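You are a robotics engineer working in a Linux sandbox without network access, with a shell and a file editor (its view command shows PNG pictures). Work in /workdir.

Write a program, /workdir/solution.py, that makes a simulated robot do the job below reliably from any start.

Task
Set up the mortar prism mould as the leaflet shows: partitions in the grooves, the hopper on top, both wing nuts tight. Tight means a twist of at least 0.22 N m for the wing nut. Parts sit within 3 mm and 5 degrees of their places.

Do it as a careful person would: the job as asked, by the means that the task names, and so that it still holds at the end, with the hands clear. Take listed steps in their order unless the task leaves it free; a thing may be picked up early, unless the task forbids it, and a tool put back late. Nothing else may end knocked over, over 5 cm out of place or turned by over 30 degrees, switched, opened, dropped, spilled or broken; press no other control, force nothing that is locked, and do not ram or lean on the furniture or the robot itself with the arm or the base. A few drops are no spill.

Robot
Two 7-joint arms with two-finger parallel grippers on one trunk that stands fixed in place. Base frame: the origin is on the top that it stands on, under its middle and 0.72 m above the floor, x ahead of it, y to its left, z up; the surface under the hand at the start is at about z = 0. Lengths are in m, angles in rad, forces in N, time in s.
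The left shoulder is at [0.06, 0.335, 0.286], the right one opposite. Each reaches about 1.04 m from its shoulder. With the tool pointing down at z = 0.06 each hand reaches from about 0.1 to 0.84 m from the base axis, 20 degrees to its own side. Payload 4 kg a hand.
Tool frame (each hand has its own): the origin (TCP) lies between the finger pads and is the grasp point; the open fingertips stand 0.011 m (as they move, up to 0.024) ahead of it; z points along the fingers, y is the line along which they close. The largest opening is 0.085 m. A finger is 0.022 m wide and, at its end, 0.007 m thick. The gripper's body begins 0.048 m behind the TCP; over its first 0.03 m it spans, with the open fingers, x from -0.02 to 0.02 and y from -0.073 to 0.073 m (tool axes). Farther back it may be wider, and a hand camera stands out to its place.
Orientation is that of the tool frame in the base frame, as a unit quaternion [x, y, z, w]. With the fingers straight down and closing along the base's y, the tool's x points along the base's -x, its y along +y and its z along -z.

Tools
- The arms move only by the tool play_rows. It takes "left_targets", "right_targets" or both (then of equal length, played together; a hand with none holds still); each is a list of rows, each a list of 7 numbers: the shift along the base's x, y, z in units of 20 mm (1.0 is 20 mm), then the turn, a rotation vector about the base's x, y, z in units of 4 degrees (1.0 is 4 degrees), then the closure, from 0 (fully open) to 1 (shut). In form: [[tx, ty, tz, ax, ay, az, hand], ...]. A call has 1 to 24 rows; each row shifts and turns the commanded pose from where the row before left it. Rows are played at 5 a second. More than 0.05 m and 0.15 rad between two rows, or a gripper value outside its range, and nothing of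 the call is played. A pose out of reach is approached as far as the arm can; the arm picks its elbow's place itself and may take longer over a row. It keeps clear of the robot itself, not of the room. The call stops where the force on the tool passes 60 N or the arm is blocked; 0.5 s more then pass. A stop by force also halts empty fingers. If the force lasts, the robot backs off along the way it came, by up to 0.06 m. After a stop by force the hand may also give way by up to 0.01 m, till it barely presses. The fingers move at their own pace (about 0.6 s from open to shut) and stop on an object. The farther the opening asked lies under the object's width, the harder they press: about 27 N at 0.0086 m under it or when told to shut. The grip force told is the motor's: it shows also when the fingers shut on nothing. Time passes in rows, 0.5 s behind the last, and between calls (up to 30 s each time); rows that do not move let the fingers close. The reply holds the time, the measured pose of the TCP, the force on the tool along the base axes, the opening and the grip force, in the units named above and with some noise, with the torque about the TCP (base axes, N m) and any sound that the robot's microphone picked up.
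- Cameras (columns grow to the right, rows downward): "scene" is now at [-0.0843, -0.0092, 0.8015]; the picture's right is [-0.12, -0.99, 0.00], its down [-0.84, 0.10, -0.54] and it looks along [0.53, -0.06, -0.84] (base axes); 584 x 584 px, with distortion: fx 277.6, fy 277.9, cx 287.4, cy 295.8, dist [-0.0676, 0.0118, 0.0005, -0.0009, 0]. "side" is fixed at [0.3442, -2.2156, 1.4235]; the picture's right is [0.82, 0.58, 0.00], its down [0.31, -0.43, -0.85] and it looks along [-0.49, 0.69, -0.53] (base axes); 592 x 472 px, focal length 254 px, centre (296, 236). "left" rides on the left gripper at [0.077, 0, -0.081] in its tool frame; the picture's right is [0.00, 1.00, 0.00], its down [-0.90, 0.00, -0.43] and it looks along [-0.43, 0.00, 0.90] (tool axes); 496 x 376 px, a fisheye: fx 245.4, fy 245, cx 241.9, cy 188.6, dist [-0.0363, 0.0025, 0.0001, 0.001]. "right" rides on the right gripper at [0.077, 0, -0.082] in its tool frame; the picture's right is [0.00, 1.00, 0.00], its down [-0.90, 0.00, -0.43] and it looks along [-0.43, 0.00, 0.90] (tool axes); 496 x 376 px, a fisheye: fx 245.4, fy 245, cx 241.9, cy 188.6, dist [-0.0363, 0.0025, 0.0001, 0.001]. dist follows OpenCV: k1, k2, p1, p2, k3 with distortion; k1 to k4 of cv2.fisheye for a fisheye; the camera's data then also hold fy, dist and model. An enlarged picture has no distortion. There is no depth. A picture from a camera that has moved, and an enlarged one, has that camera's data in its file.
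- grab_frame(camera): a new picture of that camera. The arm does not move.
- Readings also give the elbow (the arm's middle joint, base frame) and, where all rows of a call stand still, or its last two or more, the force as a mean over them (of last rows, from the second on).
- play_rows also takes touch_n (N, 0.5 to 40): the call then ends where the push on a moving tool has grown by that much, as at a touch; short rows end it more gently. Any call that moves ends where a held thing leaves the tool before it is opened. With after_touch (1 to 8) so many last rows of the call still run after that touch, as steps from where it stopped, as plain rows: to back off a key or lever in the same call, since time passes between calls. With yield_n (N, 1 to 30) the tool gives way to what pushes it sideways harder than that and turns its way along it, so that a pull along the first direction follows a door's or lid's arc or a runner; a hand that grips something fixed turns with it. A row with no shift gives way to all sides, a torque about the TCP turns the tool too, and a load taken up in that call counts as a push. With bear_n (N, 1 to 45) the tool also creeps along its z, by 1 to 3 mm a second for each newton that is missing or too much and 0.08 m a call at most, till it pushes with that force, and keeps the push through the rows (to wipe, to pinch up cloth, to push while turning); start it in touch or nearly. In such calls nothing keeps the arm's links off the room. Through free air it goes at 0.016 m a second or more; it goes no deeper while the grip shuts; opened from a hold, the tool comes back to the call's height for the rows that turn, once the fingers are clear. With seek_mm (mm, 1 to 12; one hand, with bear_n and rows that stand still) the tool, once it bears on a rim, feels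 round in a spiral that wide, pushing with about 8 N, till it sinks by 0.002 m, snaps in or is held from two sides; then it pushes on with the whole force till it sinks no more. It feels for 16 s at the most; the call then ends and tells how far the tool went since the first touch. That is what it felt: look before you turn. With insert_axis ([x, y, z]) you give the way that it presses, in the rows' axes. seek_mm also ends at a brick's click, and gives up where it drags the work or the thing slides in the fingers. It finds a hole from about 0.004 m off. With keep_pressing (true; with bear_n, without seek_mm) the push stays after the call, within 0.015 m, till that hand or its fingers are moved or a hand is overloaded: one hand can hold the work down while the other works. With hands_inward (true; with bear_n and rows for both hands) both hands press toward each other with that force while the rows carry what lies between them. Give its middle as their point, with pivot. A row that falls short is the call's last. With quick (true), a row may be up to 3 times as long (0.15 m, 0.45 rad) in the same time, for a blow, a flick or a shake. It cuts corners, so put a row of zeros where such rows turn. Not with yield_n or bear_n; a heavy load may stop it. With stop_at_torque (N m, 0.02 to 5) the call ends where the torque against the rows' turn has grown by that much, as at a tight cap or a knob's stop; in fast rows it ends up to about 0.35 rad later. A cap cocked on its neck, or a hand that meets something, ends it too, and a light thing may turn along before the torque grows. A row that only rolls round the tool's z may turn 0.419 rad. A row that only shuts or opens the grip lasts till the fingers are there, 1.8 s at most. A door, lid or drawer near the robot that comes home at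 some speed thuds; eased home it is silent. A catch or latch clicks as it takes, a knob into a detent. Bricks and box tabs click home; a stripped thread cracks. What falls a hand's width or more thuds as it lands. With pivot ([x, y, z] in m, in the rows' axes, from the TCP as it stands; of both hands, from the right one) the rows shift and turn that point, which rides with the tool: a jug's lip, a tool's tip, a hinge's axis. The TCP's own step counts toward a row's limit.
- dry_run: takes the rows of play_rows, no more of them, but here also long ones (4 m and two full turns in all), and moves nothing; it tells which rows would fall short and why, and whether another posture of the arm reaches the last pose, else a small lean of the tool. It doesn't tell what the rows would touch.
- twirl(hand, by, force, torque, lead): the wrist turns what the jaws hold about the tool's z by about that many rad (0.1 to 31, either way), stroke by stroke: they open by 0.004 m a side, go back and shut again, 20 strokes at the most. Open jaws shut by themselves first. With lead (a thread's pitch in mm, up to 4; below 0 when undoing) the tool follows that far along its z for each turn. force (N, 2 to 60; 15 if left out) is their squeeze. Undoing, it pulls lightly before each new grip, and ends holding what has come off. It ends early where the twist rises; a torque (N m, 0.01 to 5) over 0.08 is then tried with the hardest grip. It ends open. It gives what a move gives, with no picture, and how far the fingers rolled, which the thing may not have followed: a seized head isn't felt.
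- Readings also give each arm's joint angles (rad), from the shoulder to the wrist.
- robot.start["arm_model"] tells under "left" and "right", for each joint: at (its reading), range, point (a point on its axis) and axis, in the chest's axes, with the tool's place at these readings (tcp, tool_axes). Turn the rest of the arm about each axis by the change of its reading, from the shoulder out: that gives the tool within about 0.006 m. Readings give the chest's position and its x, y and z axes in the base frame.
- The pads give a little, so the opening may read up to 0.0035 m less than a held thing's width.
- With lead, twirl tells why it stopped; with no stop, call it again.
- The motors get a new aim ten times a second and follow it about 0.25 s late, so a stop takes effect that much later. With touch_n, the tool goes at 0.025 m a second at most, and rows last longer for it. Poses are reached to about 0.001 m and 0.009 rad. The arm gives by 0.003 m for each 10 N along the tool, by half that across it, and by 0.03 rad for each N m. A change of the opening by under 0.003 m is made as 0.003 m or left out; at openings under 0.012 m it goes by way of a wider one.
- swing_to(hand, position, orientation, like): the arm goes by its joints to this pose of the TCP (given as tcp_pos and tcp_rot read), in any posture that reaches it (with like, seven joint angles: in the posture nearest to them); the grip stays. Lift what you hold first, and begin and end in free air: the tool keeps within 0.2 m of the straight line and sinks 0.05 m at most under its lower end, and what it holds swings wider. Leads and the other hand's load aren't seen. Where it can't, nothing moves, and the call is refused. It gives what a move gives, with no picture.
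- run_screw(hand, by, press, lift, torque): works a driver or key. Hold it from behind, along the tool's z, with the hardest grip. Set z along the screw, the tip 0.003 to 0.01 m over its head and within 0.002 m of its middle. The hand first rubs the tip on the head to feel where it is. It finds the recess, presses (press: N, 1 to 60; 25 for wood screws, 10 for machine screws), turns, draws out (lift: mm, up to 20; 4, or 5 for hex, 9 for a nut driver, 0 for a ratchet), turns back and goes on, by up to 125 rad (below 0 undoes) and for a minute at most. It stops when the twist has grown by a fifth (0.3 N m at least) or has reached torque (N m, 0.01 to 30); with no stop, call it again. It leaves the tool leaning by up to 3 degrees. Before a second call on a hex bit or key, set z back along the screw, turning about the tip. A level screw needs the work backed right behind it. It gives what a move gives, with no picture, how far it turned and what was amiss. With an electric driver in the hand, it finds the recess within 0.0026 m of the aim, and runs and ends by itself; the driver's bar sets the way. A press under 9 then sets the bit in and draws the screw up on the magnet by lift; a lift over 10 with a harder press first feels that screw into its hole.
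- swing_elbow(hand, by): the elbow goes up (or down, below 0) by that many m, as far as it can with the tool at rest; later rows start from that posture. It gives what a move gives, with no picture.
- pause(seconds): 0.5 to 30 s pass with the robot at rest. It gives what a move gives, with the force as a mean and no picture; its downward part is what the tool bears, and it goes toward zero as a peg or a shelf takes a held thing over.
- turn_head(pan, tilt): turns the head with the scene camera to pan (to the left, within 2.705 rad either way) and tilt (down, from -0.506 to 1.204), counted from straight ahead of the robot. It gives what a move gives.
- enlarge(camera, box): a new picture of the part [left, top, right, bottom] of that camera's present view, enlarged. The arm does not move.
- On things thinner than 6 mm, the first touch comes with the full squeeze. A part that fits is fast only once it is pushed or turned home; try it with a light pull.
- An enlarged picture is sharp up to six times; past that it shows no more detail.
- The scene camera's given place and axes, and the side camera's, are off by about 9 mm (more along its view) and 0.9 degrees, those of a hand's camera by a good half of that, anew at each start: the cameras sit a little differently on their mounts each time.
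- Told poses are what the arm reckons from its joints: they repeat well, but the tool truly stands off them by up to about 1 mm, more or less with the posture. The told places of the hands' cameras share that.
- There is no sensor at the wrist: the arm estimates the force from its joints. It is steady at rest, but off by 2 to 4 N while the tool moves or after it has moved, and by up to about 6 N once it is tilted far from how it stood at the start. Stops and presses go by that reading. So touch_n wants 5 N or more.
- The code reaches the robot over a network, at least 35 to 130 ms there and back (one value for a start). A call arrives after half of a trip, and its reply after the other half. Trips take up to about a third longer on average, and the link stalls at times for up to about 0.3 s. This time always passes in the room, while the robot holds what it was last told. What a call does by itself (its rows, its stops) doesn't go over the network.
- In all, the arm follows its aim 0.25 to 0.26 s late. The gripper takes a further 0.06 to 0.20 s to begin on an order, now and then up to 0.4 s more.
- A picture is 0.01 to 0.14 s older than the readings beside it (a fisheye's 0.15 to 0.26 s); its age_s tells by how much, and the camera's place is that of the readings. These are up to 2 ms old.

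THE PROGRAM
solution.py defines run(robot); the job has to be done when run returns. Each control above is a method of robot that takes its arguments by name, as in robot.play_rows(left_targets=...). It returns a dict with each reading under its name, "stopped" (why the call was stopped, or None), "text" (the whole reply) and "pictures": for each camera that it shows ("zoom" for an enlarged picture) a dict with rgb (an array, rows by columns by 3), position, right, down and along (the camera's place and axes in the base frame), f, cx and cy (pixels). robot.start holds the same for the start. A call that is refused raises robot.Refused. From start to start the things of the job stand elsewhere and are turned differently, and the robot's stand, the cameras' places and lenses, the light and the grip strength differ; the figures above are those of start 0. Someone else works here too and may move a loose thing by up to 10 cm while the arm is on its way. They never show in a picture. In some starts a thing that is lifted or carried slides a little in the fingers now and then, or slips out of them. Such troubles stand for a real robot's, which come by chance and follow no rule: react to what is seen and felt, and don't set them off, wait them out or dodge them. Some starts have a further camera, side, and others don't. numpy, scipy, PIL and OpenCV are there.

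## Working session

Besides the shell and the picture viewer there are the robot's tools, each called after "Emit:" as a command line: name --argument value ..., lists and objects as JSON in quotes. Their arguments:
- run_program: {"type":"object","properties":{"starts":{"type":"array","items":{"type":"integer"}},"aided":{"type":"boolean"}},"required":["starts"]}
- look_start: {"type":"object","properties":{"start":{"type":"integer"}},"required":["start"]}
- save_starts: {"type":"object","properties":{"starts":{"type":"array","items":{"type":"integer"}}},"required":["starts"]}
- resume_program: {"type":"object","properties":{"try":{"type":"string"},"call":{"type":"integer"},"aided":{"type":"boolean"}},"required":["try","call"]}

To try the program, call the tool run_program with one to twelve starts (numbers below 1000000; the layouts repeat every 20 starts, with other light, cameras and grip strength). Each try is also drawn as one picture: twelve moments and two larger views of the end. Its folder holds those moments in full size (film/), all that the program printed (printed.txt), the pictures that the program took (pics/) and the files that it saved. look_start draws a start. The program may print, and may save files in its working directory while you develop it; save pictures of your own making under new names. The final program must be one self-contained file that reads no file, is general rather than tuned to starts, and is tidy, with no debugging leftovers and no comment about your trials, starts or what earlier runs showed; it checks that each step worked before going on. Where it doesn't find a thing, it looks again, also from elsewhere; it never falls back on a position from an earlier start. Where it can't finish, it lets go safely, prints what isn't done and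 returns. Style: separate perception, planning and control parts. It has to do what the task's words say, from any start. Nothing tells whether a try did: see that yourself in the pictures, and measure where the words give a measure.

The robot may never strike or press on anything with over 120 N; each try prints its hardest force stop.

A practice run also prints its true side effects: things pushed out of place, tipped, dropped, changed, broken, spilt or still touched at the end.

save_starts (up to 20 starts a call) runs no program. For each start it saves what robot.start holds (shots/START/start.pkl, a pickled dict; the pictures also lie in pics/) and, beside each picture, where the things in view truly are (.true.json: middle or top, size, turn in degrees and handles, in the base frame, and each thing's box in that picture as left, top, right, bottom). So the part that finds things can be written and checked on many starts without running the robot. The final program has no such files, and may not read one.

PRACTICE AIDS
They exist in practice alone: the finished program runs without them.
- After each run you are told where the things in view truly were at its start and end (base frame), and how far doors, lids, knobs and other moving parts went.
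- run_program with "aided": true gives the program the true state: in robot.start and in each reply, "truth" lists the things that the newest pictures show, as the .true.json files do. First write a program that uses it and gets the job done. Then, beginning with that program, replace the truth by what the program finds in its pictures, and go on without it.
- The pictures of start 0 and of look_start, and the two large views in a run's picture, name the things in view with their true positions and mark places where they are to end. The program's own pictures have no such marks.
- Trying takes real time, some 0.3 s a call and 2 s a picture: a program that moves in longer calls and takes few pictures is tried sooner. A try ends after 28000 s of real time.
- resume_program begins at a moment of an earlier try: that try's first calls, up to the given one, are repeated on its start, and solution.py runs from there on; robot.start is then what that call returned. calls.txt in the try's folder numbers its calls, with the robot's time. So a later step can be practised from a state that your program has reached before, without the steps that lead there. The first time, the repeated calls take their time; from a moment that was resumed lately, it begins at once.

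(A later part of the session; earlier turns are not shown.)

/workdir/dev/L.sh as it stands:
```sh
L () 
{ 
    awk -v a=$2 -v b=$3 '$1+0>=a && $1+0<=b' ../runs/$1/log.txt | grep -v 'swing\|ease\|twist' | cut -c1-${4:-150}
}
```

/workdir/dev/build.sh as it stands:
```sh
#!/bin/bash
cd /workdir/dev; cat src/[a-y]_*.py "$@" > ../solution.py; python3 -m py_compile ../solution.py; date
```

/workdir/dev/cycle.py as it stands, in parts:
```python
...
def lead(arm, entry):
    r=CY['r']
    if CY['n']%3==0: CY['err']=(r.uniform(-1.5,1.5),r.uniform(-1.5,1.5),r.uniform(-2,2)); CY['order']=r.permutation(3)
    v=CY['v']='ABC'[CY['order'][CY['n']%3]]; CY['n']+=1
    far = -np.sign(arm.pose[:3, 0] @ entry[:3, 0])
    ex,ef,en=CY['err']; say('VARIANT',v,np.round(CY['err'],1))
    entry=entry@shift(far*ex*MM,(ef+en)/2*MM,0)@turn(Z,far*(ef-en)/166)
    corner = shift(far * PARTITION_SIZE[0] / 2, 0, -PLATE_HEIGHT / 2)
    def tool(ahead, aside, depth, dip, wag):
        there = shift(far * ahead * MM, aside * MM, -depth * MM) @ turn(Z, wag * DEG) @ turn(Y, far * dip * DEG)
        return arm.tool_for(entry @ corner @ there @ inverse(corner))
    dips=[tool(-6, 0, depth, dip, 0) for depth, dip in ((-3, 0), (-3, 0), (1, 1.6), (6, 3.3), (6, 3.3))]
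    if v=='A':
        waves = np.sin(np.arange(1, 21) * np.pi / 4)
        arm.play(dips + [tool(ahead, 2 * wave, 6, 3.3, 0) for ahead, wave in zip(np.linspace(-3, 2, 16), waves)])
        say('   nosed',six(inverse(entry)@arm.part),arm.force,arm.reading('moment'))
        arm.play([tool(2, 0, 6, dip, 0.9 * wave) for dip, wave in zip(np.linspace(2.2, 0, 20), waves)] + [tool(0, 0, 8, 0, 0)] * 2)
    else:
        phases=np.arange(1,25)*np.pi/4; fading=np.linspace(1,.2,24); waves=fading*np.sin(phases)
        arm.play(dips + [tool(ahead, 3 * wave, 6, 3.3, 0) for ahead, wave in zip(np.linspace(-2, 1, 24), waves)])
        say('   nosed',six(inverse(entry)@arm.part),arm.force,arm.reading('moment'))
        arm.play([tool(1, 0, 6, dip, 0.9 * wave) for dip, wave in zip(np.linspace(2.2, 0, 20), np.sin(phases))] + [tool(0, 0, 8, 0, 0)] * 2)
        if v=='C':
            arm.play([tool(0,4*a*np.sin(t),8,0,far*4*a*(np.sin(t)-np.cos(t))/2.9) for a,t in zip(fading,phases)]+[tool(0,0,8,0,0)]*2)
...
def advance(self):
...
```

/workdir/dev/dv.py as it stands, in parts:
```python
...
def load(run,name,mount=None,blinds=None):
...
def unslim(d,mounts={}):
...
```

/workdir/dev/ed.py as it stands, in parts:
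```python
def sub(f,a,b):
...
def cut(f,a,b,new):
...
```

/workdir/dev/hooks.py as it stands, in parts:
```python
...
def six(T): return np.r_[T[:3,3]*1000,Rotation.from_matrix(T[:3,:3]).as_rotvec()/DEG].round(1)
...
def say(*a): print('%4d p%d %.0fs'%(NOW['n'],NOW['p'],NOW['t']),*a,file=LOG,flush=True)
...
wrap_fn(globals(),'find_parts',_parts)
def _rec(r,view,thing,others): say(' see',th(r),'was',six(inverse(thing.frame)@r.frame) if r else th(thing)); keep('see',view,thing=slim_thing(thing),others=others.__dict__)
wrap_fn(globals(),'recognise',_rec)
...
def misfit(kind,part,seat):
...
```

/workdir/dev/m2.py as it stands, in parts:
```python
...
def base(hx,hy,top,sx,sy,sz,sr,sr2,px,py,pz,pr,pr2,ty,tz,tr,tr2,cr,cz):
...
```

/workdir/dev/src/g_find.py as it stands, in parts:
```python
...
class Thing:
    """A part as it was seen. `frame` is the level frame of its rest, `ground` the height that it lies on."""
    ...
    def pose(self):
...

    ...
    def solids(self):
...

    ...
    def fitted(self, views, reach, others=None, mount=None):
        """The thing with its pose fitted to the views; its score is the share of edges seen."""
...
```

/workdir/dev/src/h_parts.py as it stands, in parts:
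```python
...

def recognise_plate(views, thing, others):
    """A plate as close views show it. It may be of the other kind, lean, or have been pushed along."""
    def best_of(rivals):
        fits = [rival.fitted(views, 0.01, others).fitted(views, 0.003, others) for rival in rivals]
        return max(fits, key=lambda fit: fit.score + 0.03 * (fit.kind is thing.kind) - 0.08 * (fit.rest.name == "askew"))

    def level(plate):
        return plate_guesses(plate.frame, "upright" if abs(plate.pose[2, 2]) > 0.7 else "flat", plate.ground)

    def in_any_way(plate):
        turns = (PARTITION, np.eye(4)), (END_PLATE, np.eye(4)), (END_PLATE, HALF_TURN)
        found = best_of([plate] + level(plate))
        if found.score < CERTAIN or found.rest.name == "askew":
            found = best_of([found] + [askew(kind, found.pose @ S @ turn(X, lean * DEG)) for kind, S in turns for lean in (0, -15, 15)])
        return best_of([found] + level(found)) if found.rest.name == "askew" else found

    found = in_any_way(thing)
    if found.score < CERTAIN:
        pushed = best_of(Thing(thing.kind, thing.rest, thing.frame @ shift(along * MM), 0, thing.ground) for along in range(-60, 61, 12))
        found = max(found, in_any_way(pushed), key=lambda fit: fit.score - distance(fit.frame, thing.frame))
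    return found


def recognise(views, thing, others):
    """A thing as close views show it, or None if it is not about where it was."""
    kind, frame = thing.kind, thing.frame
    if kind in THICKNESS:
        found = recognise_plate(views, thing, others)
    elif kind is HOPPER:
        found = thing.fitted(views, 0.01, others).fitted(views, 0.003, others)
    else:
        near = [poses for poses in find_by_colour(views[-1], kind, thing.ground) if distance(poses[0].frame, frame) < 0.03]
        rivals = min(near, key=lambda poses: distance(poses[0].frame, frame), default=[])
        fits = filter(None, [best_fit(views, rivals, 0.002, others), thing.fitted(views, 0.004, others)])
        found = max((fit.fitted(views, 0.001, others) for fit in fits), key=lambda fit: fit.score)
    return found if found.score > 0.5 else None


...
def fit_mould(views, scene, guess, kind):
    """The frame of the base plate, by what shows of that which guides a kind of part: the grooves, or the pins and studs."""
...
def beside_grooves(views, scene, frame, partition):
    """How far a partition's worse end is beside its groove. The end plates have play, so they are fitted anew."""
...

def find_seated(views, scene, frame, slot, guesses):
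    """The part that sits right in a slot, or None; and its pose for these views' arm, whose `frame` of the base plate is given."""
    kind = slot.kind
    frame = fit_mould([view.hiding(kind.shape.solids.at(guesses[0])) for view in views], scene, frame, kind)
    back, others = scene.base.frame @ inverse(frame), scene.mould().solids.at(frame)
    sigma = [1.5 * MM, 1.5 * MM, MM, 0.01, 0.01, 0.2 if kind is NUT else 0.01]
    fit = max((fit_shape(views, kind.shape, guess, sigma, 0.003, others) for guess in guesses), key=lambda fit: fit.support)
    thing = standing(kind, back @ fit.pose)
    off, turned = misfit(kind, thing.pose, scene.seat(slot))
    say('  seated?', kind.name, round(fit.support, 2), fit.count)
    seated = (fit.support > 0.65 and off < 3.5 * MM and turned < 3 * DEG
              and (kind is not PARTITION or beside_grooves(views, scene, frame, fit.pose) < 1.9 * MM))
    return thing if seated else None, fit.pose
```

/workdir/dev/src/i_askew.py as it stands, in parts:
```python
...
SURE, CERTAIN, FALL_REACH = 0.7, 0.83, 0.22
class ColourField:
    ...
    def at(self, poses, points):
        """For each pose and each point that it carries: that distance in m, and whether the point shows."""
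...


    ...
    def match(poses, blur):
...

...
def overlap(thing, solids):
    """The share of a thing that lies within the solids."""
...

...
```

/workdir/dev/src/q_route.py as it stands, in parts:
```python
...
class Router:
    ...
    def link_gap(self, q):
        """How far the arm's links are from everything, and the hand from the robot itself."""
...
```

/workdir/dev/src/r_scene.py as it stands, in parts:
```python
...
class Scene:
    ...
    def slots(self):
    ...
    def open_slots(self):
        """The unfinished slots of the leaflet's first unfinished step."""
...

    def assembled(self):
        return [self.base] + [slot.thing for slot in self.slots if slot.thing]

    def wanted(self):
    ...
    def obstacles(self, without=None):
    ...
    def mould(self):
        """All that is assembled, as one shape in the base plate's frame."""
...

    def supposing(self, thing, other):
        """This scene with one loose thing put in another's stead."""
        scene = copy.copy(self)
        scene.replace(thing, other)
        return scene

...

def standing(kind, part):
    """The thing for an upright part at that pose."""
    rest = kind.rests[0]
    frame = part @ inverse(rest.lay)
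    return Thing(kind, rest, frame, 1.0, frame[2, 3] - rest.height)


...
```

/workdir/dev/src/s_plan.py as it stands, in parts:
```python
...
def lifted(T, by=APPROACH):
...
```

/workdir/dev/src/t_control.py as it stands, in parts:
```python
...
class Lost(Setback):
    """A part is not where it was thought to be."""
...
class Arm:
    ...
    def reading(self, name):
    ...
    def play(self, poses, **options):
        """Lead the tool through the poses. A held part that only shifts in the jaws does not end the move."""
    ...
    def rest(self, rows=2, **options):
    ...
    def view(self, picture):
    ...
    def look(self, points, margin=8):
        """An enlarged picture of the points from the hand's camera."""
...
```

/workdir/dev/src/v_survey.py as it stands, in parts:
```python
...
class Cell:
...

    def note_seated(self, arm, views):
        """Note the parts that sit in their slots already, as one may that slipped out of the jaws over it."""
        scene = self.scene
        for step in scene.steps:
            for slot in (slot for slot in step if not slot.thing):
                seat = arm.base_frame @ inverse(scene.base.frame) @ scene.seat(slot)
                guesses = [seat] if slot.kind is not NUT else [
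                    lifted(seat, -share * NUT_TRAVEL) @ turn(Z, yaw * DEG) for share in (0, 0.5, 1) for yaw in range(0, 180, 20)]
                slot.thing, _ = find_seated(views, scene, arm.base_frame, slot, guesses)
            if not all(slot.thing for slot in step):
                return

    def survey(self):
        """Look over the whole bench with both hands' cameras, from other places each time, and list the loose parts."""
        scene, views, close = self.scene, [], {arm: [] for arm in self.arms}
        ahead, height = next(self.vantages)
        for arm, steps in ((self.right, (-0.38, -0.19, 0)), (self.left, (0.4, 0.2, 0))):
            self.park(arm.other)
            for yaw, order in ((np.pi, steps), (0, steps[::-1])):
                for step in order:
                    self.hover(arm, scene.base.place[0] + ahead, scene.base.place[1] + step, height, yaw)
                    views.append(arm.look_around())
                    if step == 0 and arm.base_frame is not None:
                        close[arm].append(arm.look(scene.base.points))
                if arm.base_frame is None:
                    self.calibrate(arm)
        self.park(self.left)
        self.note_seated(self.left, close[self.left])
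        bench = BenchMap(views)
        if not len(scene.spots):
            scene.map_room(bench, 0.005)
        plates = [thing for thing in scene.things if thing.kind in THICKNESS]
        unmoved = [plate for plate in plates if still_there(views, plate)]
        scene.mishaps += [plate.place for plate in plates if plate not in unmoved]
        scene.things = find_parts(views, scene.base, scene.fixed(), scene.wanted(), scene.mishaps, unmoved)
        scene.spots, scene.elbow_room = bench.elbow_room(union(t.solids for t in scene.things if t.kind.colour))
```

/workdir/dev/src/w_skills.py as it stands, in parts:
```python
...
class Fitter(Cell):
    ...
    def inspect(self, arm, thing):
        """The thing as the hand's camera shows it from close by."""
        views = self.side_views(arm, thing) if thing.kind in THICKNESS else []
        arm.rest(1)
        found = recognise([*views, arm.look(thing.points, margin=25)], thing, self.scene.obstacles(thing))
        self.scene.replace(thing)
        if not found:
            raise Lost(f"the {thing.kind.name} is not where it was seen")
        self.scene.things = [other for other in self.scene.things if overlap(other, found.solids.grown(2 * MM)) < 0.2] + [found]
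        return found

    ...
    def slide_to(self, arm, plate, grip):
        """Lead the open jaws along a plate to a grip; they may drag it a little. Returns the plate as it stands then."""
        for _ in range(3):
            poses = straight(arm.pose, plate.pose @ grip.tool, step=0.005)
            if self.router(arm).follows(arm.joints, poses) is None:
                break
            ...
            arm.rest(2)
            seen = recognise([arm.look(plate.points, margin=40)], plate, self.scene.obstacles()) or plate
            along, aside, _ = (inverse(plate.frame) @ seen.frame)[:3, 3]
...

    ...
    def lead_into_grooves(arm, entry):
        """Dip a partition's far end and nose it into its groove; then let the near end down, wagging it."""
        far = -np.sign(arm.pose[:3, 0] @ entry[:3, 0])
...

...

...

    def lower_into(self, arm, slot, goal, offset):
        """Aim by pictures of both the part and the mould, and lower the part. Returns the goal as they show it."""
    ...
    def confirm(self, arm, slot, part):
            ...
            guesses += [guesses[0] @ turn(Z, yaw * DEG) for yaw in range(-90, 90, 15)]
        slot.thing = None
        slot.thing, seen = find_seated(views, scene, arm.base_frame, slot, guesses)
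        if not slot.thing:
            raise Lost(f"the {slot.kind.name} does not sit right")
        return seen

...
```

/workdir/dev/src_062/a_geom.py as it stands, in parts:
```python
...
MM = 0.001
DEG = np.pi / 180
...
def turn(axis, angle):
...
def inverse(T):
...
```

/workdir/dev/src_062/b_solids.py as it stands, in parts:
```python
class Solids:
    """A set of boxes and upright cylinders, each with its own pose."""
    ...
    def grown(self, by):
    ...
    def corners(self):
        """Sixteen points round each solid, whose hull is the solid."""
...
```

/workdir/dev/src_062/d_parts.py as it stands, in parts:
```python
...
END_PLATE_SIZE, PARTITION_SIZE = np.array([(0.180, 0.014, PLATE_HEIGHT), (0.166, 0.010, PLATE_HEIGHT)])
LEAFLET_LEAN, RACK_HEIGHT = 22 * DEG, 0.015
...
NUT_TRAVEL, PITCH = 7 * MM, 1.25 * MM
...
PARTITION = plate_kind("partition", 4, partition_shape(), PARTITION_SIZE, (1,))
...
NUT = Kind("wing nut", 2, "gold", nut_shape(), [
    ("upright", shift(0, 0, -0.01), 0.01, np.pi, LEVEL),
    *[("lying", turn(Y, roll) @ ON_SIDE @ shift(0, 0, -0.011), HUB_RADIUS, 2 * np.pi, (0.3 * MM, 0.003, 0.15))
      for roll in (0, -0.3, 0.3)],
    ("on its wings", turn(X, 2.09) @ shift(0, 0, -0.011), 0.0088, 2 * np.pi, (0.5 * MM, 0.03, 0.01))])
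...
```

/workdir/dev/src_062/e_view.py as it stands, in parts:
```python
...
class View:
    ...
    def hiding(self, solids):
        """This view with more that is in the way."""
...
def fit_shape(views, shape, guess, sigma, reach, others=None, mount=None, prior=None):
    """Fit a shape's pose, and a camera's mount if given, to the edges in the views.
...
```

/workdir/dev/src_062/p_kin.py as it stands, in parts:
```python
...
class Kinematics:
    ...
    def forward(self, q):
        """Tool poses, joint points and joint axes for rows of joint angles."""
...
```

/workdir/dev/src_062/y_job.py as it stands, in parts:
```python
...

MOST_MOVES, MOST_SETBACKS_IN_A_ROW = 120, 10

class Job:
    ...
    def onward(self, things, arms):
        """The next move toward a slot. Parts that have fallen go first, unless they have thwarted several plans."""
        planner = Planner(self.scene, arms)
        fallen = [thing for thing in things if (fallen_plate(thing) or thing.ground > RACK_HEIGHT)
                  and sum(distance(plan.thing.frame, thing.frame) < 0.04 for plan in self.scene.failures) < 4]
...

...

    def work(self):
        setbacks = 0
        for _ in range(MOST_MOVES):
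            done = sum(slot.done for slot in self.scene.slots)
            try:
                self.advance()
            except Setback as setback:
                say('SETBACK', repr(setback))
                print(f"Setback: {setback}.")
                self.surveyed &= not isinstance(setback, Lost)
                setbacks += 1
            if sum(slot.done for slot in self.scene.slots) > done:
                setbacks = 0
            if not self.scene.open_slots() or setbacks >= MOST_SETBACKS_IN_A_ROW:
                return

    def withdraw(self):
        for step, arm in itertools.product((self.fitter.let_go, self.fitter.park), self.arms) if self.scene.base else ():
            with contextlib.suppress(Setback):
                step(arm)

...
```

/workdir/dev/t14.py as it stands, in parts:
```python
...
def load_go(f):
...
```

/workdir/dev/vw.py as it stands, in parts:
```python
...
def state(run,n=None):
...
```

```bash
cd /workdir/dev; source L.sh; L 066_start326 378 454 170 | grep -v "truth\|held\|elbow" | head -40; ls ../runs/066_start326/ | grep seated | tr '\n' ' '; cat src/e_view.py | sed -n 95,215p
```

```text
 380 p69 642s    stuck [-2.6  0.4 16.1 -0.6  1.3 -0.2]
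 382 p69 644s    pushed [-2.5  0.1 15.7 -0.5 -0.1 -0.2] [ 0.3 -1.7 -5.1]
 387 p70 648s   mould [ 0.6 -2.3  0.4 -0.2  0.   0.1] 
 387 p70 648s   misfit partition [ 0.2432  4.9656 15.2536] 0.5
 387 p70 648s   seated? partition 0.99 252
 387 p70 648s RESULT B miss 1
 387 p70 648s SETBACK Lost('the partition does not sit right')
 454 p86 786s   mould [ 0.3 -1.2  1.8  0.3 -0.1  0. ] 
 454 p86 786s   misfit partition [ 1.8671 -0.3115  2.6808] 1.6
 454 p86 786s   seated? partition 0.65 420
 454 p86 786s   beside [1.8 1.4]
 454 p86 786s   mould [ 0.3 -1.3  1.9  0.3 -0.1  0.1] 
 454 p86 786s   misfit partition [-0.4275 -0.9319 -2.3833] 0.7
 454 p86 786s   seated? partition 0.18 251
 454 p86 786s   mould [ 0.3 -1.2  1.9  0.3 -0.1  0.1] 
 454 p86 786s   misfit partition [-1.2183  1.5575 -3.2695] 0.4
 454 p86 786s   seated? partition 0.35 308
 454 p86 786s survey partition upright (0.5380 0.3372 0.0193) -135 s0.77; partition upright (0.2665 0.4469 0.0195) -23 s0.70; hopper upright (0.2632 -0.3241 -0.0013) 0 s0
 454 p86 786s   TRUE partition plate [0.259, -0.04, 0.05] 90.0 2 ('upright', array([  1.,  -1., -15.]))
 454 p86 786s   TRUE grooved end plate [0.284, 0.046, 0.033] 90.0 4 ('upright', array([-0., -0., -1.]))
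 454 p86 786s   TRUE grooved end plate [0.283, -0.13, 0.032] -90.0 2 ('upright', array([-0.,  2., -1.]))
 454 p86 786s ----
v020_seated0.pkl v020_seated1.pkl v025_seated1.pkl v030_seated0.pkl v045_seated2.pkl v061_seated2.pkl v061_seated3.pkl v061_seated4.pkl v061_seated5.pkl v070_seated3.pkl v086_seated3.pkl v086_seated4.pkl v086_seated5.pkl v104_seated4.pkl v104_seated5.pkl v116_seated4.pkl v123_seated4.pkl         """Which of the points are in the picture and not hidden."""
        seen = self.inside(self.project(points))
        screens = self.blinds if others is None else self.blinds + others
        seen[seen] = ~screens.hide(points[seen], self.eye)
        return seen


def disc(radius):
    return cv2.getStructuringElement(cv2.MORPH_ELLIPSE, (2 * radius + 1,) * 2)


def silhouette(pieces, size):
    """A mask of the convex pieces, each given by the pixels of its corners."""
    mask = np.zeros(size, np.uint8)
    for corners in (np.clip(pieces, -4000, 4000) * 8).astype(np.int32):
        cv2.fillConvexPoly(mask, cv2.convexHull(corners), 1, shift=3)
    return mask


def sample(image, pixels):
    """The image at a two-dimensional array of pixel places."""
    pixels = np.clip(pixels, -9, 9999).astype(np.float32)
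    return cv2.remap(image, pixels[..., 0], pixels[..., 1], cv2.INTER_LINEAR, borderMode=cv2.BORDER_REPLICATE)


class EdgeProfiles:
    """The picture's edge strength across each visible edge point of a shape."""

    STEPS = np.arange(-20, 21)

    def __init__(self, view, shape, T, reach, others):
        rows = shape.edges(apply(inverse(T), view.eye))
        screens = shape.solids.grown(-0.3 * MM).at(T) + others.grown(0.5 * MM)
        rows = rows[view.sees(apply(T, rows[:, :3]), screens)]
        self.points, tangents, self.outward, spread = np.split(rows[:, :12], 4, axis=1)
        self.weights = rows[:, 12]
        self.view, self.count = view, len(rows)
        if not self.count:
            return
        placed = apply(T, self.points)
        self.pixels = view.project(placed)
        along = unit(view.project(apply(T, self.points + 0.1 * MM * tangents)) - self.pixels)
        self.normals = along[:, ::-1] * (1, -1)
        self.scale = view.f[0] / np.maximum(apply(inverse(view.camera), placed)[:, 2], 0.02)
        stride = np.maximum(reach * self.scale / 14, 0.5)
        self.offsets = stride[:, None] * self.STEPS
        across = self.pixels[:, None] + self.offsets[..., None] * self.normals[:, None]
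        span = np.maximum(stride, 1.0)[:, None, None] * self.normals[:, None]

        def contrast(at):
            slope = sum(sample(view.tone, at + span + side * along[:, None])
                        - sample(view.tone, at - span + side * along[:, None]) for side in (-1.5, 0, 1.5)) / 3
            return np.sqrt((slope ** 2).mean(axis=2))

        apart = (view.project(apply(T, self.points + spread)) - self.pixels)[:, None]
        strength = np.sqrt(contrast(across + apart) * contrast(across - apart)) if spread.any() else contrast(across)
        before, after = np.roll(strength, 1, axis=1), np.roll(strength, -1, axis=1)
        peak = (strength > before) & (strength >= after) & view.inside(across)
        peak[:, [0, -1]] = False
        bend = np.minimum(before - 2 * strength + after, -1e-6)
        self.offsets = self.offsets + peak * stride[:, None] * 0.5 * (before - after) / bend
        self.peaks = peak * strength ** 2 / (strength ** 2 + 0.07 ** 2) * (0.5 + 0.5 * np.minimum(strength / 0.4, 1))

    def shifts(self, T, swell, camera=None):
        """How far, in pixels, each edge point moves across its edge under another pose."""
        points = apply(T, self.points + swell * self.outward)
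        return ((self.view.project(points, camera) - self.pixels) * self.normals).sum(1)


class Fit:
    """A fitted pose, the share of its edges that the pictures show, and its uncertainty."""

    def __init__(self, T, support=0.0, count=0, sigma=np.full(6, np.inf)):
        self.pose, self.support, self.count, self.sigma = T, support, count, sigma


def fit_shape(views, shape, guess, sigma, reach, others=None, mount=None, prior=None):
    """Fit a shape's pose, and a camera's mount if given, to the edges in the views.

    The pose may leave `prior` (the guess by default) by about `sigma`: three shifts and three
    turns in its own frame. Edges are sought as far as `reach` from their guessed places. Bevels
    and glare make a thing look a little thinner or thicker, so that swell is fitted too.
    """
    others = Solids() if others is None else others
    prior = guess if prior is None else prior
    sigma = np.array([*sigma, *([5 * MM] * 3 + [0.7 * DEG] * 3 if mount else []), 0.3 * MM])
    poses = [inverse(prior) @ guess] + ([mount.error] if mount else [])
    x = np.concatenate([np.r_[T[:3, 3], Rotation.from_matrix(T[:3, :3]).as_rotvec()] for T in poses] + [[0.0]])

    def shifts(profiles, x):
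        T = prior @ small_motion(x)
        error = small_motion(x[6:]) if mount else None
        return np.concatenate([p.shifts(T, x[-1], p.view.told @ error if p.view.mount is mount else None)
                               for p in profiles])

    for window in (reach, max(reach / 2.5, 0.6 * MM), 0.5 * MM):
        profiles = [EdgeProfiles(v, shape, prior @ small_motion(x), window, others) for v in views]
        profiles = [p for p in profiles if p.count]
        if not profiles:
            return Fit(guess)
        now = shifts(profiles, x)
        J = np.stack([(shifts(profiles, x + step) - now) / 1e-5 for step in 1e-5 * np.eye(len(x))], axis=1)
        offsets, peaks, scale, weights = (np.concatenate([getattr(p, name) for p in profiles])
                                          for name in ("offsets", "peaks", "scale", "weights"))
        offsets = offsets - now[:, None]
        noise = np.hypot(0.5, 0.15 * MM * scale)
        change = np.zeros(len(x))
        for width in np.geomspace(0.7 * window, 0.25 * window, 8):
            spread = np.hypot(noise, width * scale)
            likely = peaks * np.exp(-0.5 * ((offsets - (J @ change)[:, None]) / spread[:, None]) ** 2)
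            total = likely.sum(1)
            target = (likely * offsets).sum(1) / np.maximum(total, 1e-9)
            trust = weights * total / (total + 0.15) / spread ** 2 / 4
            normal = (J.T * trust) @ J + np.diag(sigma ** -2.0)
            change = np.linalg.solve(normal, J.T @ (trust * target) - x / sigma ** 2)
        x = x + change
        if mount:
            mount.error = small_motion(x[6:])
    close = np.abs(offsets - (J @ change)[:, None]) < 2.2 * noise[:, None]
    support = np.average(np.minimum((peaks * close).max(1) / 0.4, 1), weights=weights)
    return Fit(prior @ small_motion(x), float(support), len(weights), np.sqrt(np.diag(np.linalg.inv(normal)))[:6])
```

```bash
cd /workdir/dev; python3 - <<'E'
import glob,re,collections,numpy as np
H=collections.defaultdict(list)
for f in glob.glob('../runs/06[3456]_start*/log.txt'):
    L=open(f).read().split('\n')
    for i,l in enumerate(L):
        m=re.search(r'seated\? (.*) ([\d.]+) (\d+)$',l)
        if m:
            n=l.split()[0]; survey=any('survey' in x and x.split()[0]==n for x in L[i:i+30] if x)
            H[m[1],survey].append(float(m[2]))
for k in sorted(H): print(k,np.histogram(H[k],[0,.4,.5,.55,.6,.65,.7,.75,.8,.85,.9,1.01])[0])
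E
cat ed.py
```

```text
('end plate', False) [ 0  0  0  0  0  0  0  0  0  0 67]
('end plate', True) [115   0   0   0   0   0   0   0   0   0   1]
('hopper', False) [ 0  0  0  0  0  0  0  0  0  0 22]
('hopper', True) [12  3  0  0  0  0  0  0  0  0  0]
('partition', False) [  0   0   0   0   0   0   0   0   0   1 236]
('partition', True) [90  1  1  0  1  3  2  3  1  2  5]
('sleeve', False) [ 0  0  0  0  0  0  0  0  0  0 41]
('sleeve', True) [4 0 0 0 0 0 0 0 0 0 1]
('wing nut', False) [  0   0   0   0   0   0   0   0   0   8 129]
('wing nut', True) [7 6 1 0 0 0 0 0 1 0 0]
def sub(f,a,b):
    f='/workdir/dev/'+(f if '.' in f else __import__('glob').glob('/workdir/dev/src/'+f+'_*')[0][13:])
    s=open(f).read(); assert s.count(a)==1,(f,a,s.count(a)); open(f,'w').write(s.replace(a,b))
def cut(f,a,b,new):
    f='/workdir/dev/'+(f if '.' in f else __import__('glob').glob('/workdir/dev/src/'+f+'_*')[0][13:])
    s=open(f).read(); i=s.index(a); j=s.index(b,i) if b else len(s); open(f,'w').write(s[:i]+new+s[j:])
```

```bash
cd /workdir/dev; cat t22.py | head -40; grep -n "def state" -A12 vw.py; grep -n "def vload" -A6 vw.py
```

```text
from t16 import *
import re,os
def cases(pat):
    for f in sorted(glob.glob(f'/workdir/runs/{pat}/v*_seated[2-5].pkl')):
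        run=f.split('/')[-2]; p=int(f.split('/')[-1][1:4]); k=int(f[-5])
        L=open(f'/workdir/runs/{run}/log.txt').read().split('\n')
        m=[i for i,l in enumerate(L) if re.match(r' *\d+ p%d .*seated\? partition'%p,l)]
        if not m or not any('pushed' in l for l in L[max(m[0]-5,0):m[0]]): continue
        n=int(L[m[0]].split()[0]); sc,_=state(run,n-1)
        d=pickle.load(open(f,'rb')); d['views']=[unslim(v) for v in d['views']]
        yield run,p,sc,sc.slots[k],d
if __name__=='__main__':
  for run,p,sc,slot,d in cases(sys.argv[1]):
    views,guesses=d['views'],d['guesses']; kind=PARTITION; slot.thing=None
    hid=[view.hiding(kind.shape.solids.at(guesses[0])) for view in views]
    frame=fit_mould(hid,sc,d['frame'],kind)
    back,others=sc.base.frame@inverse(frame),sc.mould().solids.at(frame)
    sigma=[1.5*MM,1.5*MM,MM,.01,.01,.01]
    fit=max((fit_shape(views,kind.shape,g,sigma,.003,others) for g in guesses),key=lambda f:f.support)
    ends=apply(fit.pose,[(-.083,0,.02),(.083,0,.02)])
    a=apply(inverse(sc.seat(slot))@back,ends)[:,1]
    b=[]
    for s in sc.steps[0]:
        T=inverse(back)@s.thing.pose
        ft=fit_shape(hid,END_PLATE.shape,T,[MM,MM,.3*MM,.01,.002,.005],.002,union(t.solids.at(inverse(back)) for t in sc.assembled() if t is not s.thing))
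        loc=apply(inverse(ft.pose),ends); e=loc[np.abs(loc[:,1]).argmin()]
        b.append(min((e[0]-g for g in GROOVES),key=abs))
    print(run,p,'%.2f'%fit.support,(a*1e3).round(1),(np.array(b)*1e3).round(1),'%.1f %.1f'%(np.abs(a).max()*1e3,np.abs(b).max()*1e3),flush=True)
7:def state(run,n=None):
8-    fs=sorted(glob.glob(f'/workdir/runs/{run}/state*.pkl')); f=[f for f in fs if n is None or int(f[-8:-4])<=n][-1]
9-    d=pickle.load(open(f,'rb')); sc=Scene()
10-    sc.room=Solids(**d['room']); sc.base=fat_thing(*d['base']); sc.things=[fat_thing(*t) for t in d['things']]; sc.spots,sc.elbow_room=d['spots']
11-    for s,(seat,t) in zip(sc.slots,d['slots']): s.seat,s.thing=seat,t and fat_thing(*t)
12-    return sc,d
13-def out(ims,name='a'):
14-    h=max(i.shape[0] for i in ims); cv2.imwrite(f'/workdir/pics/{name}.png',np.hstack([np.pad(i,((0,h-i.shape[0]),(0,0),(0,0))) for i in ims])[...,::-1])
3:def vload(run,n):
4-    f=glob.glob(f'/workdir/runs/{run}/v{n:03d}_*.pkl')[0]; d=pickle.load(open(f,'rb')); d['views']=[unslim(v) for v in d.get('views') or [d['view']]]; d['view']=d['views'][0]; return d
5-def fat_thing(a,b,*c): k=(BASE,*PARTS)[a]; return Thing(k,k.rests[b],*c) if b>=0 else askew(k,*c[:2])
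6-def kind_of(name): return [k for k in PARTS if k.name==name][0]
7-def state(run,n=None):
8-    fs=sorted(glob.glob(f'/workdir/runs/{run}/state*.pkl')); f=[f for f in fs if n is None or int(f[-8:-4])<=n][-1]
9-    d=pickle.load(open(f,'rb')); sc=Scene()
```

```bash
cd /workdir/dev; export OMP_NUM_THREADS=1; cat > t24.py <<'E'
from t16 import *
import re,os
for f in sorted(glob.glob('/workdir/runs/06[3456]_*/v*_seated[2-5].pkl')):
    run=f.split('/')[-2]; p=int(f.split('/')[-1][1:4]); k=int(f[-5])
    if not os.path.exists(f'/workdir/runs/{run}/survey{p:03d}.pkl'): continue
    L=open(f'/workdir/runs/{run}/log.txt').read().split('\n')
    m=[l for l in L if re.match(r' *\d+ p%d .*seated\? partition'%p,l)]
    if max(float(l.split()[-2]) for l in m)<.45: continue
    n=int(m[0].split()[0]); sc,_=state(run,n-1)
    if not all(s.thing for s in sc.steps[0]): continue
    d=pickle.load(open(f,'rb')); views=[unslim(v) for v in d['views']]; slot=sc.slots[k]; slot.thing=None
    g=d['guesses'][0]
    tr=pickle.load(open(f'/workdir/runs/{run}/survey{p:03d}.pkl','rb'))['truth'] or {}
    T=[x['centre'] for (pp,i),x in tr.items() if pp>p-17 and 'partition' in x['name'] and np.linalg.norm(np.array(x['centre'])-g[:3,3])<.03]
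    frame=fit_mould([v.hiding(PARTITION.shape.solids.at(g)) for v in views],sc,d['frame'],PARTITION); others=sc.mould().solids.at(frame)
    fits=[fit_shape(views,PARTITION.shape,lifted(g,h*MM),[1.5*MM,1.5*MM,MM,.01,.01,.01],.003,others) for h in (0,5,10,15,20,25)]
    if max(x.support for x in fits)>.45: print(run,p,k,T[-1:] and np.round(T[-1],3),' '.join('%.2f@%.0f'%(x.support,(x.pose[2,3]-g[2,3])*1e3) for x in fits),flush=True)
E
python3 t24.py
```

```text
065_start317 88 3 [ 0.307 -0.041  0.049] 0.61@2 0.67@3 0.91@14 0.97@17 0.96@17 0.97@17
066_start321 120 5 [ 0.359 -0.094  0.042] 0.83@7 0.86@8 0.86@9 0.87@9 0.53@19 0.53@24
066_start322 105 3 [ 0.31  -0.09   0.049] 0.69@4 0.81@6 0.95@16 0.94@16 0.93@16 0.72@26
066_start322 135 3 [ 0.31  -0.094  0.048] 0.67@4 0.93@13 0.93@13 0.93@14 0.93@14 0.49@24
066_start325 90 3 [ 0.308 -0.09   0.046] 0.75@-4 0.73@2 0.87@13 0.86@14 0.84@15 0.76@28
066_start326 61 2 [ 0.208 -0.042  0.032] 0.98@0 0.98@1 0.82@7 0.70@14 0.53@20 0.57@26
066_start326 86 3 [ 0.259 -0.04   0.05 ] 0.65@4 0.76@7 0.95@17 0.95@17 0.95@18 0.95@18
066_start327 152 5 [ 0.409 -0.09   0.032] 1.00@-0 0.95@-0 0.95@0 0.43@13 0.57@20 0.59@20
066_start328 65 2 [ 0.259 -0.09   0.046] 0.50@0 0.66@4 0.94@14 0.94@14 0.94@14 0.18@26
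066_start328 84 2 [ 0.258 -0.092  0.032] 0.85@0 0.90@1 0.81@10 0.81@10 0.74@21 0.67@25
066_start328 109 3 [ 0.309 -0.09   0.048] 0.70@-1 0.94@15 0.92@16 0.84@16 0.85@17 0.85@17
066_start330 77 3 [ 0.31  -0.094  0.049] 0.74@-2 0.77@2 0.95@16 0.95@16 0.95@17 0.66@25
066_start332 130 5 [0.41  0.01  0.034] 0.91@0 0.88@0 0.56@10 0.60@16 0.59@16 0.71@31
066_start332 167 5 [0.41  0.006 0.032] 0.99@0 0.80@4 0.80@6 0.73@17 0.74@18 0.74@18
066_start336 75 2 [ 0.258 -0.092  0.032] 0.89@0 0.89@1 0.75@9 0.75@10 0.67@21 0.50@29
066_start336 103 3 [ 0.308 -0.093  0.032] 0.99@-2 1.00@-1 0.99@-1 0.62@15 0.59@21 0.59@23
066_start336 150 5 [ 0.409 -0.09   0.035] 0.78@1 0.95@2 0.51@8 0.53@17 0.51@18 0.60@28
066_start337 70 2 [ 0.259 -0.044  0.047] 0.75@-2 0.68@4 0.81@14 0.84@14 0.80@16 0.57@23
```

```bash
cd /workdir/dev; cp -r src src_066; python3 - <<'E'
from ed import *
cut('w','        waves = np.sin(np.arange(1, 21)','    def lower_into','''        phases, fading = np.arange(1, 25) * np.pi / 4, np.linspace(1, 0.2, 24)
        waves, level = np.sin(phases), [tool(0, 0, 8, 0, 0)] * 2
        arm.play([tool(-6, 0, depth, dip, 0) for depth, dip in ((-3, 0), (-3, 0), (1, 1.6), (6, 3.3), (6, 3.3))]
                 + [tool(ahead, aside, 6, 3.3, 0) for ahead, aside in zip(np.linspace(-2, 1, 24), 3 * fading * waves)])
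        say('   nosed',six(inverse(entry)@arm.part),arm.force,arm.reading('moment'))
        arm.play([tool(1, 0, 6, dip, 0.9 * wave) for dip, wave in zip(np.linspace(2.2, 0, 20), waves)] + level)
        far_end, near_end = 4 * fading * waves, 4 * fading * np.cos(phases)
        arm.play([tool(0, a, 8, 0, far * (a - b) / (PARTITION_SIZE[0] / MM * DEG)) for a, b in zip(far_end, near_end)] + level)

''')
sub('w','''"""Dip a partition's far end and nose it into its groove; then let the near end down, wagging it."""''','''"""Dip a partition's far end and nose it into its groove, let the near end down, wagging it, and stir both ends."""''')
cut('h','def find_seated',None,'''def find_seated(views, scene, frame, slot, guesses):
    """The part in a slot, whether it sits right, and its pose for the arm whose `frame` of the base plate is given."""
    kind = slot.kind
    frame = fit_mould([view.hiding(kind.shape.solids.at(guesses[0])) for view in views], scene, frame, kind)
    back, others = scene.base.frame @ inverse(frame), scene.mould().solids.at(frame)
    sigma = [1.5 * MM, 1.5 * MM, MM, 0.01, 0.01, 0.2 if kind is NUT else 0.01]
    fit = max((fit_shape(views, kind.shape, guess, sigma, 0.003, others) for guess in guesses), key=lambda fit: fit.support)
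    thing = standing(kind, back @ fit.pose, fit.support)
    off, turned = misfit(kind, thing.pose, scene.seat(slot))
    say('  seated?', kind.name, round(fit.support, 2), fit.count)
    seated = (fit.support > SURE and off < 3.5 * MM and turned < 3 * DEG
              and (kind is not PARTITION or beside_grooves(views, scene, frame, fit.pose) < 1.3 * MM))
    return thing, seated, fit.pose
''')
sub('r','def standing(kind, part):','def standing(kind, part, score=1.0):')
sub('r','return Thing(kind, rest, frame, 1.0, frame[2, 3] - rest.height)','return Thing(kind, rest, frame, score, frame[2, 3] - rest.height)')
sub('r','''    def supposing(self''','''    def note(self, thing):
        """Take up a loose thing, in place of any other that was thought to be where it is."""
        self.things = [other for other in self.things if overlap(other, thing.solids.grown(2 * MM)) < 0.2] + [thing]

    def supposing(self''')
sub('w','''        self.scene.things = [other for other in self.scene.things if overlap(other, found.solids.grown(2 * MM)) < 0.2] + [found]
''','''        self.scene.note(found)
''')
cut('v','    def note_seated','    def survey','''    def check_slot(self, arm, views, slot, guesses):
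        """Note the part that sits right in a slot, or the partition that is wedged there. Returns its pose if there is one."""
        slot.thing = None
        thing, seated, seen = find_seated(views, self.scene, arm.base_frame, slot, guesses)
        if seated:
            slot.thing = thing
        elif slot.kind is PARTITION and thing.score > SURE:
            self.scene.note(thing)
        else:
            return None
        return seen

    def note_seated(self, arm, views):
        """Note the parts that are in their slots already, as one may be that slipped out of the jaws over it."""
        scene = self.scene
        for step in scene.steps:
            for slot in (slot for slot in step if not slot.thing):
                seat = arm.base_frame @ inverse(scene.base.frame) @ scene.seat(slot)
                guesses = [lifted(seat, proud) for proud in (0, 0.01, 0.02)] if slot.kind is not NUT else [
                    lifted(seat, -share * NUT_TRAVEL) @ turn(Z, yaw * DEG) for share in (0, 0.5, 1) for yaw in range(0, 180, 20)]
                self.check_slot(arm, views, slot, guesses)
            if not all(slot.thing for slot in step):
                return

''')
sub('w','''        slot.thing = None
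        slot.thing, seen = find_seated(views, scene, arm.base_frame, slot, guesses)
        if not slot.thing:
            raise Lost(f"the {slot.kind.name} does not sit right")
''','''        seen = self.check_slot(arm, views, slot, guesses)
        if not slot.thing:
            raise (Lost if seen is None else Setback)(f"the {slot.kind.name} does not sit right")
''')
# kinds in recognise
sub('h','def recognise_plate(views, thing, others):\n    """A plate as close views show it. It may be of the other kind, lean, or have been pushed along."""','def recognise_plate(views, thing, others, wanted):\n    """A plate as close views show it. It may be of the other kind, if that is wanted, lean, or have been pushed along."""')
sub('h','.fitted(views, 0.003, others) for rival in rivals]\n        return max(fits, key=lambda fit: fit.score + 0.03','.fitted(views, 0.003, others) for rival in rivals if wanted[rival.kind]]\n        return max(fits, key=lambda fit: fit.score + 0.03')
sub('h','def recognise(views, thing, others):','def recognise(views, thing, others, wanted):')
sub('h','found = recognise_plate(views, thing, others)','found = recognise_plate(views, thing, others, wanted)')
sub('w','thing, self.scene.obstacles(thing))\n','thing, self.scene.obstacles(thing), self.scene.wanted())\n')
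sub('w','seen = recognise([arm.look(plate.points, margin=40)], plate, self.scene.obstacles()) or plate','seen = recognise([arm.look(plate.points, margin=40)], plate, self.scene.obstacles(), self.scene.wanted()) or plate')
sub('hooks.py','def _rec(r,view,thing,others):','def _rec(r,view,thing,others,*a):')
sub('y','thing.ground > RACK_HEIGHT)','thing.ground > 0)')
sub('y','Parts that have fallen go first, unless','Parts that have fallen or lie on others go first, unless')
cut('y','    def work(self):','    def withdraw','''    def work(self):
        """Advance till the job is done or setbacks pile up. Where moves lead nowhere, the bench is surveyed anew."""
        setbacks = idle_moves = 0
        for _ in range(MOST_MOVES):
            progress = self.scene.progress()
            try:
                self.advance()
            except Setback as setback:
                say('SETBACK', repr(setback))
                print(f"Setback: {setback}.")
                self.surveyed &= not isinstance(setback, Lost)
                setbacks += 1
            idle_moves = idle_moves + 1 if self.surveyed else 0
            if self.scene.progress() > progress:
                setbacks = idle_moves = 0
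            self.surveyed &= idle_moves < MOST_IDLE_MOVES
            if not self.scene.open_slots() or setbacks >= MOST_SETBACKS_IN_A_ROW:
                return

''')
sub('y','MOST_MOVES, MOST_SETBACKS_IN_A_ROW = 120, 10','MOST_MOVES, MOST_IDLE_MOVES, MOST_SETBACKS_IN_A_ROW = 120, 7, 10')
sub('r','''    def assembled(self):''','''    def progress(self):
        return sum(bool(slot.thing) + slot.done for slot in self.slots)

    def assembled(self):''')
E
grep -n "recognise\|find_seated" *.py | grep -v "^t[0-9]\|^p[0-9]" | cut -c1-160; grep -n "ground" src/d_parts.py src/g_find.py | cut -c1-170
```

```text
hooks.py:54:wrap_fn(globals(),'recognise',_rec)
hooks.py:66:wrap_fn(globals(),'find_seated',lambda r,views,scene,frame,slot,g: keep('seated%d'%scene.slots.index(slot),views,frame=frame,guesses=g))
src/g_find.py:9:    """A part as it was seen. `frame` is the level frame of its rest, `ground` the height that it lies on."""
src/g_find.py:11:    def __init__(self, kind, rest, frame, score=0.0, ground=0.0):
src/g_find.py:12:        self.kind, self.rest, self.frame, self.score, self.ground = kind, rest, frame, score, ground
src/g_find.py:33:        prior = flat_pose(*self.place[:2], self.ground + rest.height, yaw_of(self.frame))
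src/g_find.py:36:        sunk = self.ground - apply(fit.pose, rest.shape.points)[:, 2].min()
src/g_find.py:40:        return Thing(self.kind, rest, fit.pose, fit.support * min(fit.count / 30, 1), self.ground)
src/g_find.py:43:def match_blob(view, kind, blob, ground=0.0):
src/g_find.py:62:        height = ground + rest.height
src/g_find.py:73:            matches.append(Thing(kind, rest, flat_pose(*near, yaw), overlap, ground))
src/g_find.py:77:def ground_at(base, points):
src/g_find.py:82:def find_by_colour(view, kind, ground=0.0, base=None):
src/g_find.py:96:        spot = view.locate(centres[i], rest.height + (ground or 0))
src/g_find.py:100:            found.append(match_blob(view, kind, labels == i, ground_at(base, spot) if ground is None else ground))
```

```bash
cd /workdir/dev; export OMP_NUM_THREADS=1; python3 - <<'E'
from ed import *
sub('y','''            idle_moves = idle_moves + 1 if self.surveyed else 0
            if self.scene.progress() > progress:
                setbacks = idle_moves = 0
            self.surveyed &= idle_moves < MOST_IDLE_MOVES
''','''            idle_moves += 1
            if self.scene.progress() > progress:
                setbacks = idle_moves = 0
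            if idle_moves == MOST_IDLE_MOVES or not self.surveyed:
                self.surveyed, idle_moves = False, 0
''')
E
./build.sh; cat vw.py | head -3; python3 - <<'E'
from t14 import *
for f in ('066_start325/go0164.pkl','066_start323/go0158.pkl','066_start326/go0184.pkl'):
    d,K,R=load_go('/workdir/runs/'+f)
    S=Solids(**d['solids']); c=S.corners()
    big=[i for i in range(len(c)) if c[i,:,2].max()>.2]
    print(f,d['q'].round(2),'elbow',K.forward(d['q'][None])[1][0,3].round(3),'gap',R.link_gap(d['q'][None]).round(3))
    for i in big: print('   ',c[i].min(0).round(3),c[i].max(0).round(3))
E
source L.sh; awk '$1+0>=140 && $1+0<=166' ../runs/066_start325/log.txt | cut -c1-170; tail -30 ../runs/067*/printed.txt | cut -c1-200; python3 -c "
import json;d=json.load(open('/workdir/shots/5/pics/000_scene.true.json'))
for t in (d if isinstance(d,list) else d.get('things',d)):
    if 'wall' in str(t.get('name','')) or 'base' in str(t.get('name','')): print(t)"
```

```text
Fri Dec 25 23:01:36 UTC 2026
from dv import *
import sys
def vload(run,n):
066_start325/go0164.pkl [-1.56 -0.28 -1.69  1.82 -0.47  1.19 -2.06] elbow [0.046 0.21  0.689] gap [0.05]
    [ 0.727 -2.02  -0.105] [1.772 1.998 2.005]
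    [-1.999  0.422 -0.105] [2.024 1.484 2.005]
    [ 0.542 -0.91  -0.018] [ 0.696 -0.647  0.285]
    [ 0.644 -0.91  -0.005] [ 0.754 -0.647  0.285]
    [ 0.543 -0.266 -0.018] [0.7   0.184 0.285]
    [ 0.645 -0.267 -0.005] [0.759 0.183 0.285]
066_start323/go0158.pkl [-2.06 -0.39 -2.22  1.6  -0.34  1.32 -2.2 ] elbow [0.124 0.176 0.672] gap [0.05]
    [ 0.694 -2.005 -0.105] [1.704 2.005 2.005]
    [-2.011  0.433 -0.105] [2.003 1.461 2.005]
    [ 0.497 -0.91  -0.018] [ 0.651 -0.641  0.285]
    [ 0.599 -0.91  -0.005] [ 0.709 -0.641  0.285]
    [ 0.497 -0.262 -0.018] [0.651 0.184 0.285]
    [ 0.599 -0.262 -0.005] [0.709 0.184 0.285]
066_start326/go0184.pkl [-1.32 -0.01 -1.97  1.78  0.11  1.19  2.46] elbow [0.044 0.325 0.707] gap [0.05]
    [ 0.694 -2.005 -0.105] [1.704 2.005 2.005]
    [-1.998  0.47  -0.105] [2.025 1.532 2.005]
    [ 0.493 -0.772 -0.018] [ 0.649 -0.591  0.285]
    [ 0.594 -0.77  -0.005] [ 0.708 -0.59   0.285]
    [ 0.5   -0.202 -0.018] [0.654 0.244 0.285]
    [ 0.602 -0.202 -0.005] [0.712 0.244 0.285]
 140 p30 232s   swing left [0.2705 0.2757 0.1502] [ 1.   0.3  1.   2.3 -0.3  0.9  0.2]
 141 p30 235s   swing left [0.335 0.309 0.28 ] [ 0.2 -0.   0.1  2.   0.   1.2 -0.1]
 142 p30 240s   swing left [0.3347 0.3091 0.2801] [-1.1 -0.  -1.1  2.  -0.   1.2 -0. ]
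 143 p30 242s   swing left [0.2705 0.2764 0.1502] [-2.  -0.6 -1.6  2.2 -0.6  1.1  0.7]
 146 p31 244s  see partition upright (0.2536 0.2756 0.0196) -2 s0.83 was [-0.5  0.2 -5.   0.2  0.2 -0.2]
 146 p31 244s PLAN left slot pitch-12 roll1 bite20 open26 c1.8
 149 p31 249s   swing left [0.3595 0.2761 0.2   ] [-2.1 -0.9 -1.4  1.9 -0.7  1.6  0.9]
 153 p31 256s   grasp w=0.0101 21.1
 157 p31 267s   swing left [0.4199 0.1301 0.2799] [-2.  -0.7 -1.6  1.6 -0.8  1.7 -0.6]
 158 p31 272s   swing left [0.4199 0.1297 0.28  ] [-1.8 -0.5 -1.7  1.8 -0.7  1.3 -1.8]
 159 p31 272s    refused [-1.8 -0.5 -1.7  1.8 -0.7  1.3 -1.8] [ 0.3  0.3  0.   1.6 -0.2  1.3 -1.3]
 159 p31 272s    replan [-1.763 -0.482 -1.672  1.773 -0.698  1.281 -1.806]
 161 p31 274s    refused [-1.5 -0.4 -1.5  1.8 -0.6  1.3 -1.9] [ 0.2  0.4 -0.7  1.6  0.4  1.5  0.6]
 161 p31 274s    replan [-1.525 -0.41  -1.508  1.82  -0.616  1.285 -1.897]
 162 p31 278s   swing left [0.3793 0.1305 0.3003] [-1.6 -0.3 -1.7  1.8 -0.5  1.2 -2.1]
 163 p31 278s    refused [-1.6 -0.3 -1.7  1.8 -0.5  1.2 -2.1] [ 0.9  0.3  0.8  1.6 -0.4  1.4 -1.1]
 163 p31 278s    replan [-1.555 -0.276 -1.686  1.819 -0.469  1.192 -2.056]
 164 p31 278s    refused [-1.6 -0.3 -1.7  1.8 -0.5  1.2 -2.1] [ 1.8  0.3  1.6  1.9 -0.5  1.2 -2.1]
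 164 p31 278s    replan [-1.555 -0.276 -1.686  1.819 -0.469  1.192 -2.056]
 164 p31 278s    narrow or way out False
 164 p31 278s    narrow or way out False
 164 p31 278s RESULT A out the left arm finds no clear way
 164 p31 278s SETBACK Blocked('the left arm finds no clear way')
 165 p31 278s    refused [-1.6 -0.3 -1.7  1.8 -0.5  1.2 -2.1] [ 0.3  0.3 -1.1  2.1  0.4  1.1  0.2]
 165 p31 278s    replan [-1.555 -0.276 -1.686  1.819 -0.469  1.192 -2.056]
 166 p31 278s    refused [-1.6 -0.3 -1.7  1.8 -0.5  1.2 -2.1] [ 1.2  0.1 -0.   2.1  0.1  1.1  0.6]
 166 p31 278s    replan [-1.555 -0.276 -1.686  1.819 -0.469  1.192 -2.056]
[-1.76 -0.48 -1.67  1.77 -0.7   1.28 -1.81] [0.42 0.13 0.28] 0.0101 [ 0.24  0.05  0.83  1.91 -0.04  1.19  0.61] [ 0.33 -0.49  0.28]
[ 0.3  0.3  0.   1.6 -0.2  1.3 -1.3] swing_to was refused: it found no way there; nothing moved
[ 0.2  0.4 -0.7  1.6  0.4  1.5  0.6] swing_to was refused: it found no way there; nothing moved
[ 0.9  0.3  0.8  1.6 -0.4  1.4 -1.1] swing_to was refused: it found no way there; nothing moved
[ 1.8  0.3  1.6  1.9 -0.5  1.2 -2.1] swing_to was refused: it found no way there; nothing moved
[ 0.3  0.3 -1.1  2.1  0.4  1.1  0.2] swing_to was refused: it found no way there; nothing moved
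[1.2 0.1 0.  2.1 0.1 1.1 0.6] swing_to was refused: it found no way there; nothing moved
ok [-1.3  0.  -1.3  1.8  0.   1.3 -2. ] [-1.26 -0.01 -1.25  1.8  -0.01  1.29 -1.98]
  back [-1.76 -0.51 -1.64  1.77 -0.72  1.31 -1.78]
[ 0.   0.   0.   1.8  0.   1.3 -2. ] swing_to was refused: it found no way there; nothing moved
```

```bash
cd /workdir/runs; ls 067*/ 067*/film | head -60; cat 067*/calls.txt | tail -14 | cut -c1-200; grep -l "wall" */*.txt 2>/dev/null | head -20
```

```text
067_start325/:
calls.txt
film
film.png
printed.txt
solution.py

067_start325/film:
00_0s.png
01_20s.png
02_36s.png
03_55s.png
04_67s.png
05_109s.png
06_122s.png
07_160s.png
08_178s.png
09_211s.png
10_240s.png
11_277s.png
147 245.2 s play_rows
148 247.5 s play_rows
149 249.0 s swing_to
150 250.9 s play_rows
151 253.8 s play_rows
152 255.0 s play_rows
153 256.1 s play_rows
154 257.5 s play_rows
155 258.4 s play_rows
156 261.9 s play_rows
157 267.4 s swing_to
158 271.5 s swing_to
159 274.5 s swing_to
160 277.3 s swing_to
```

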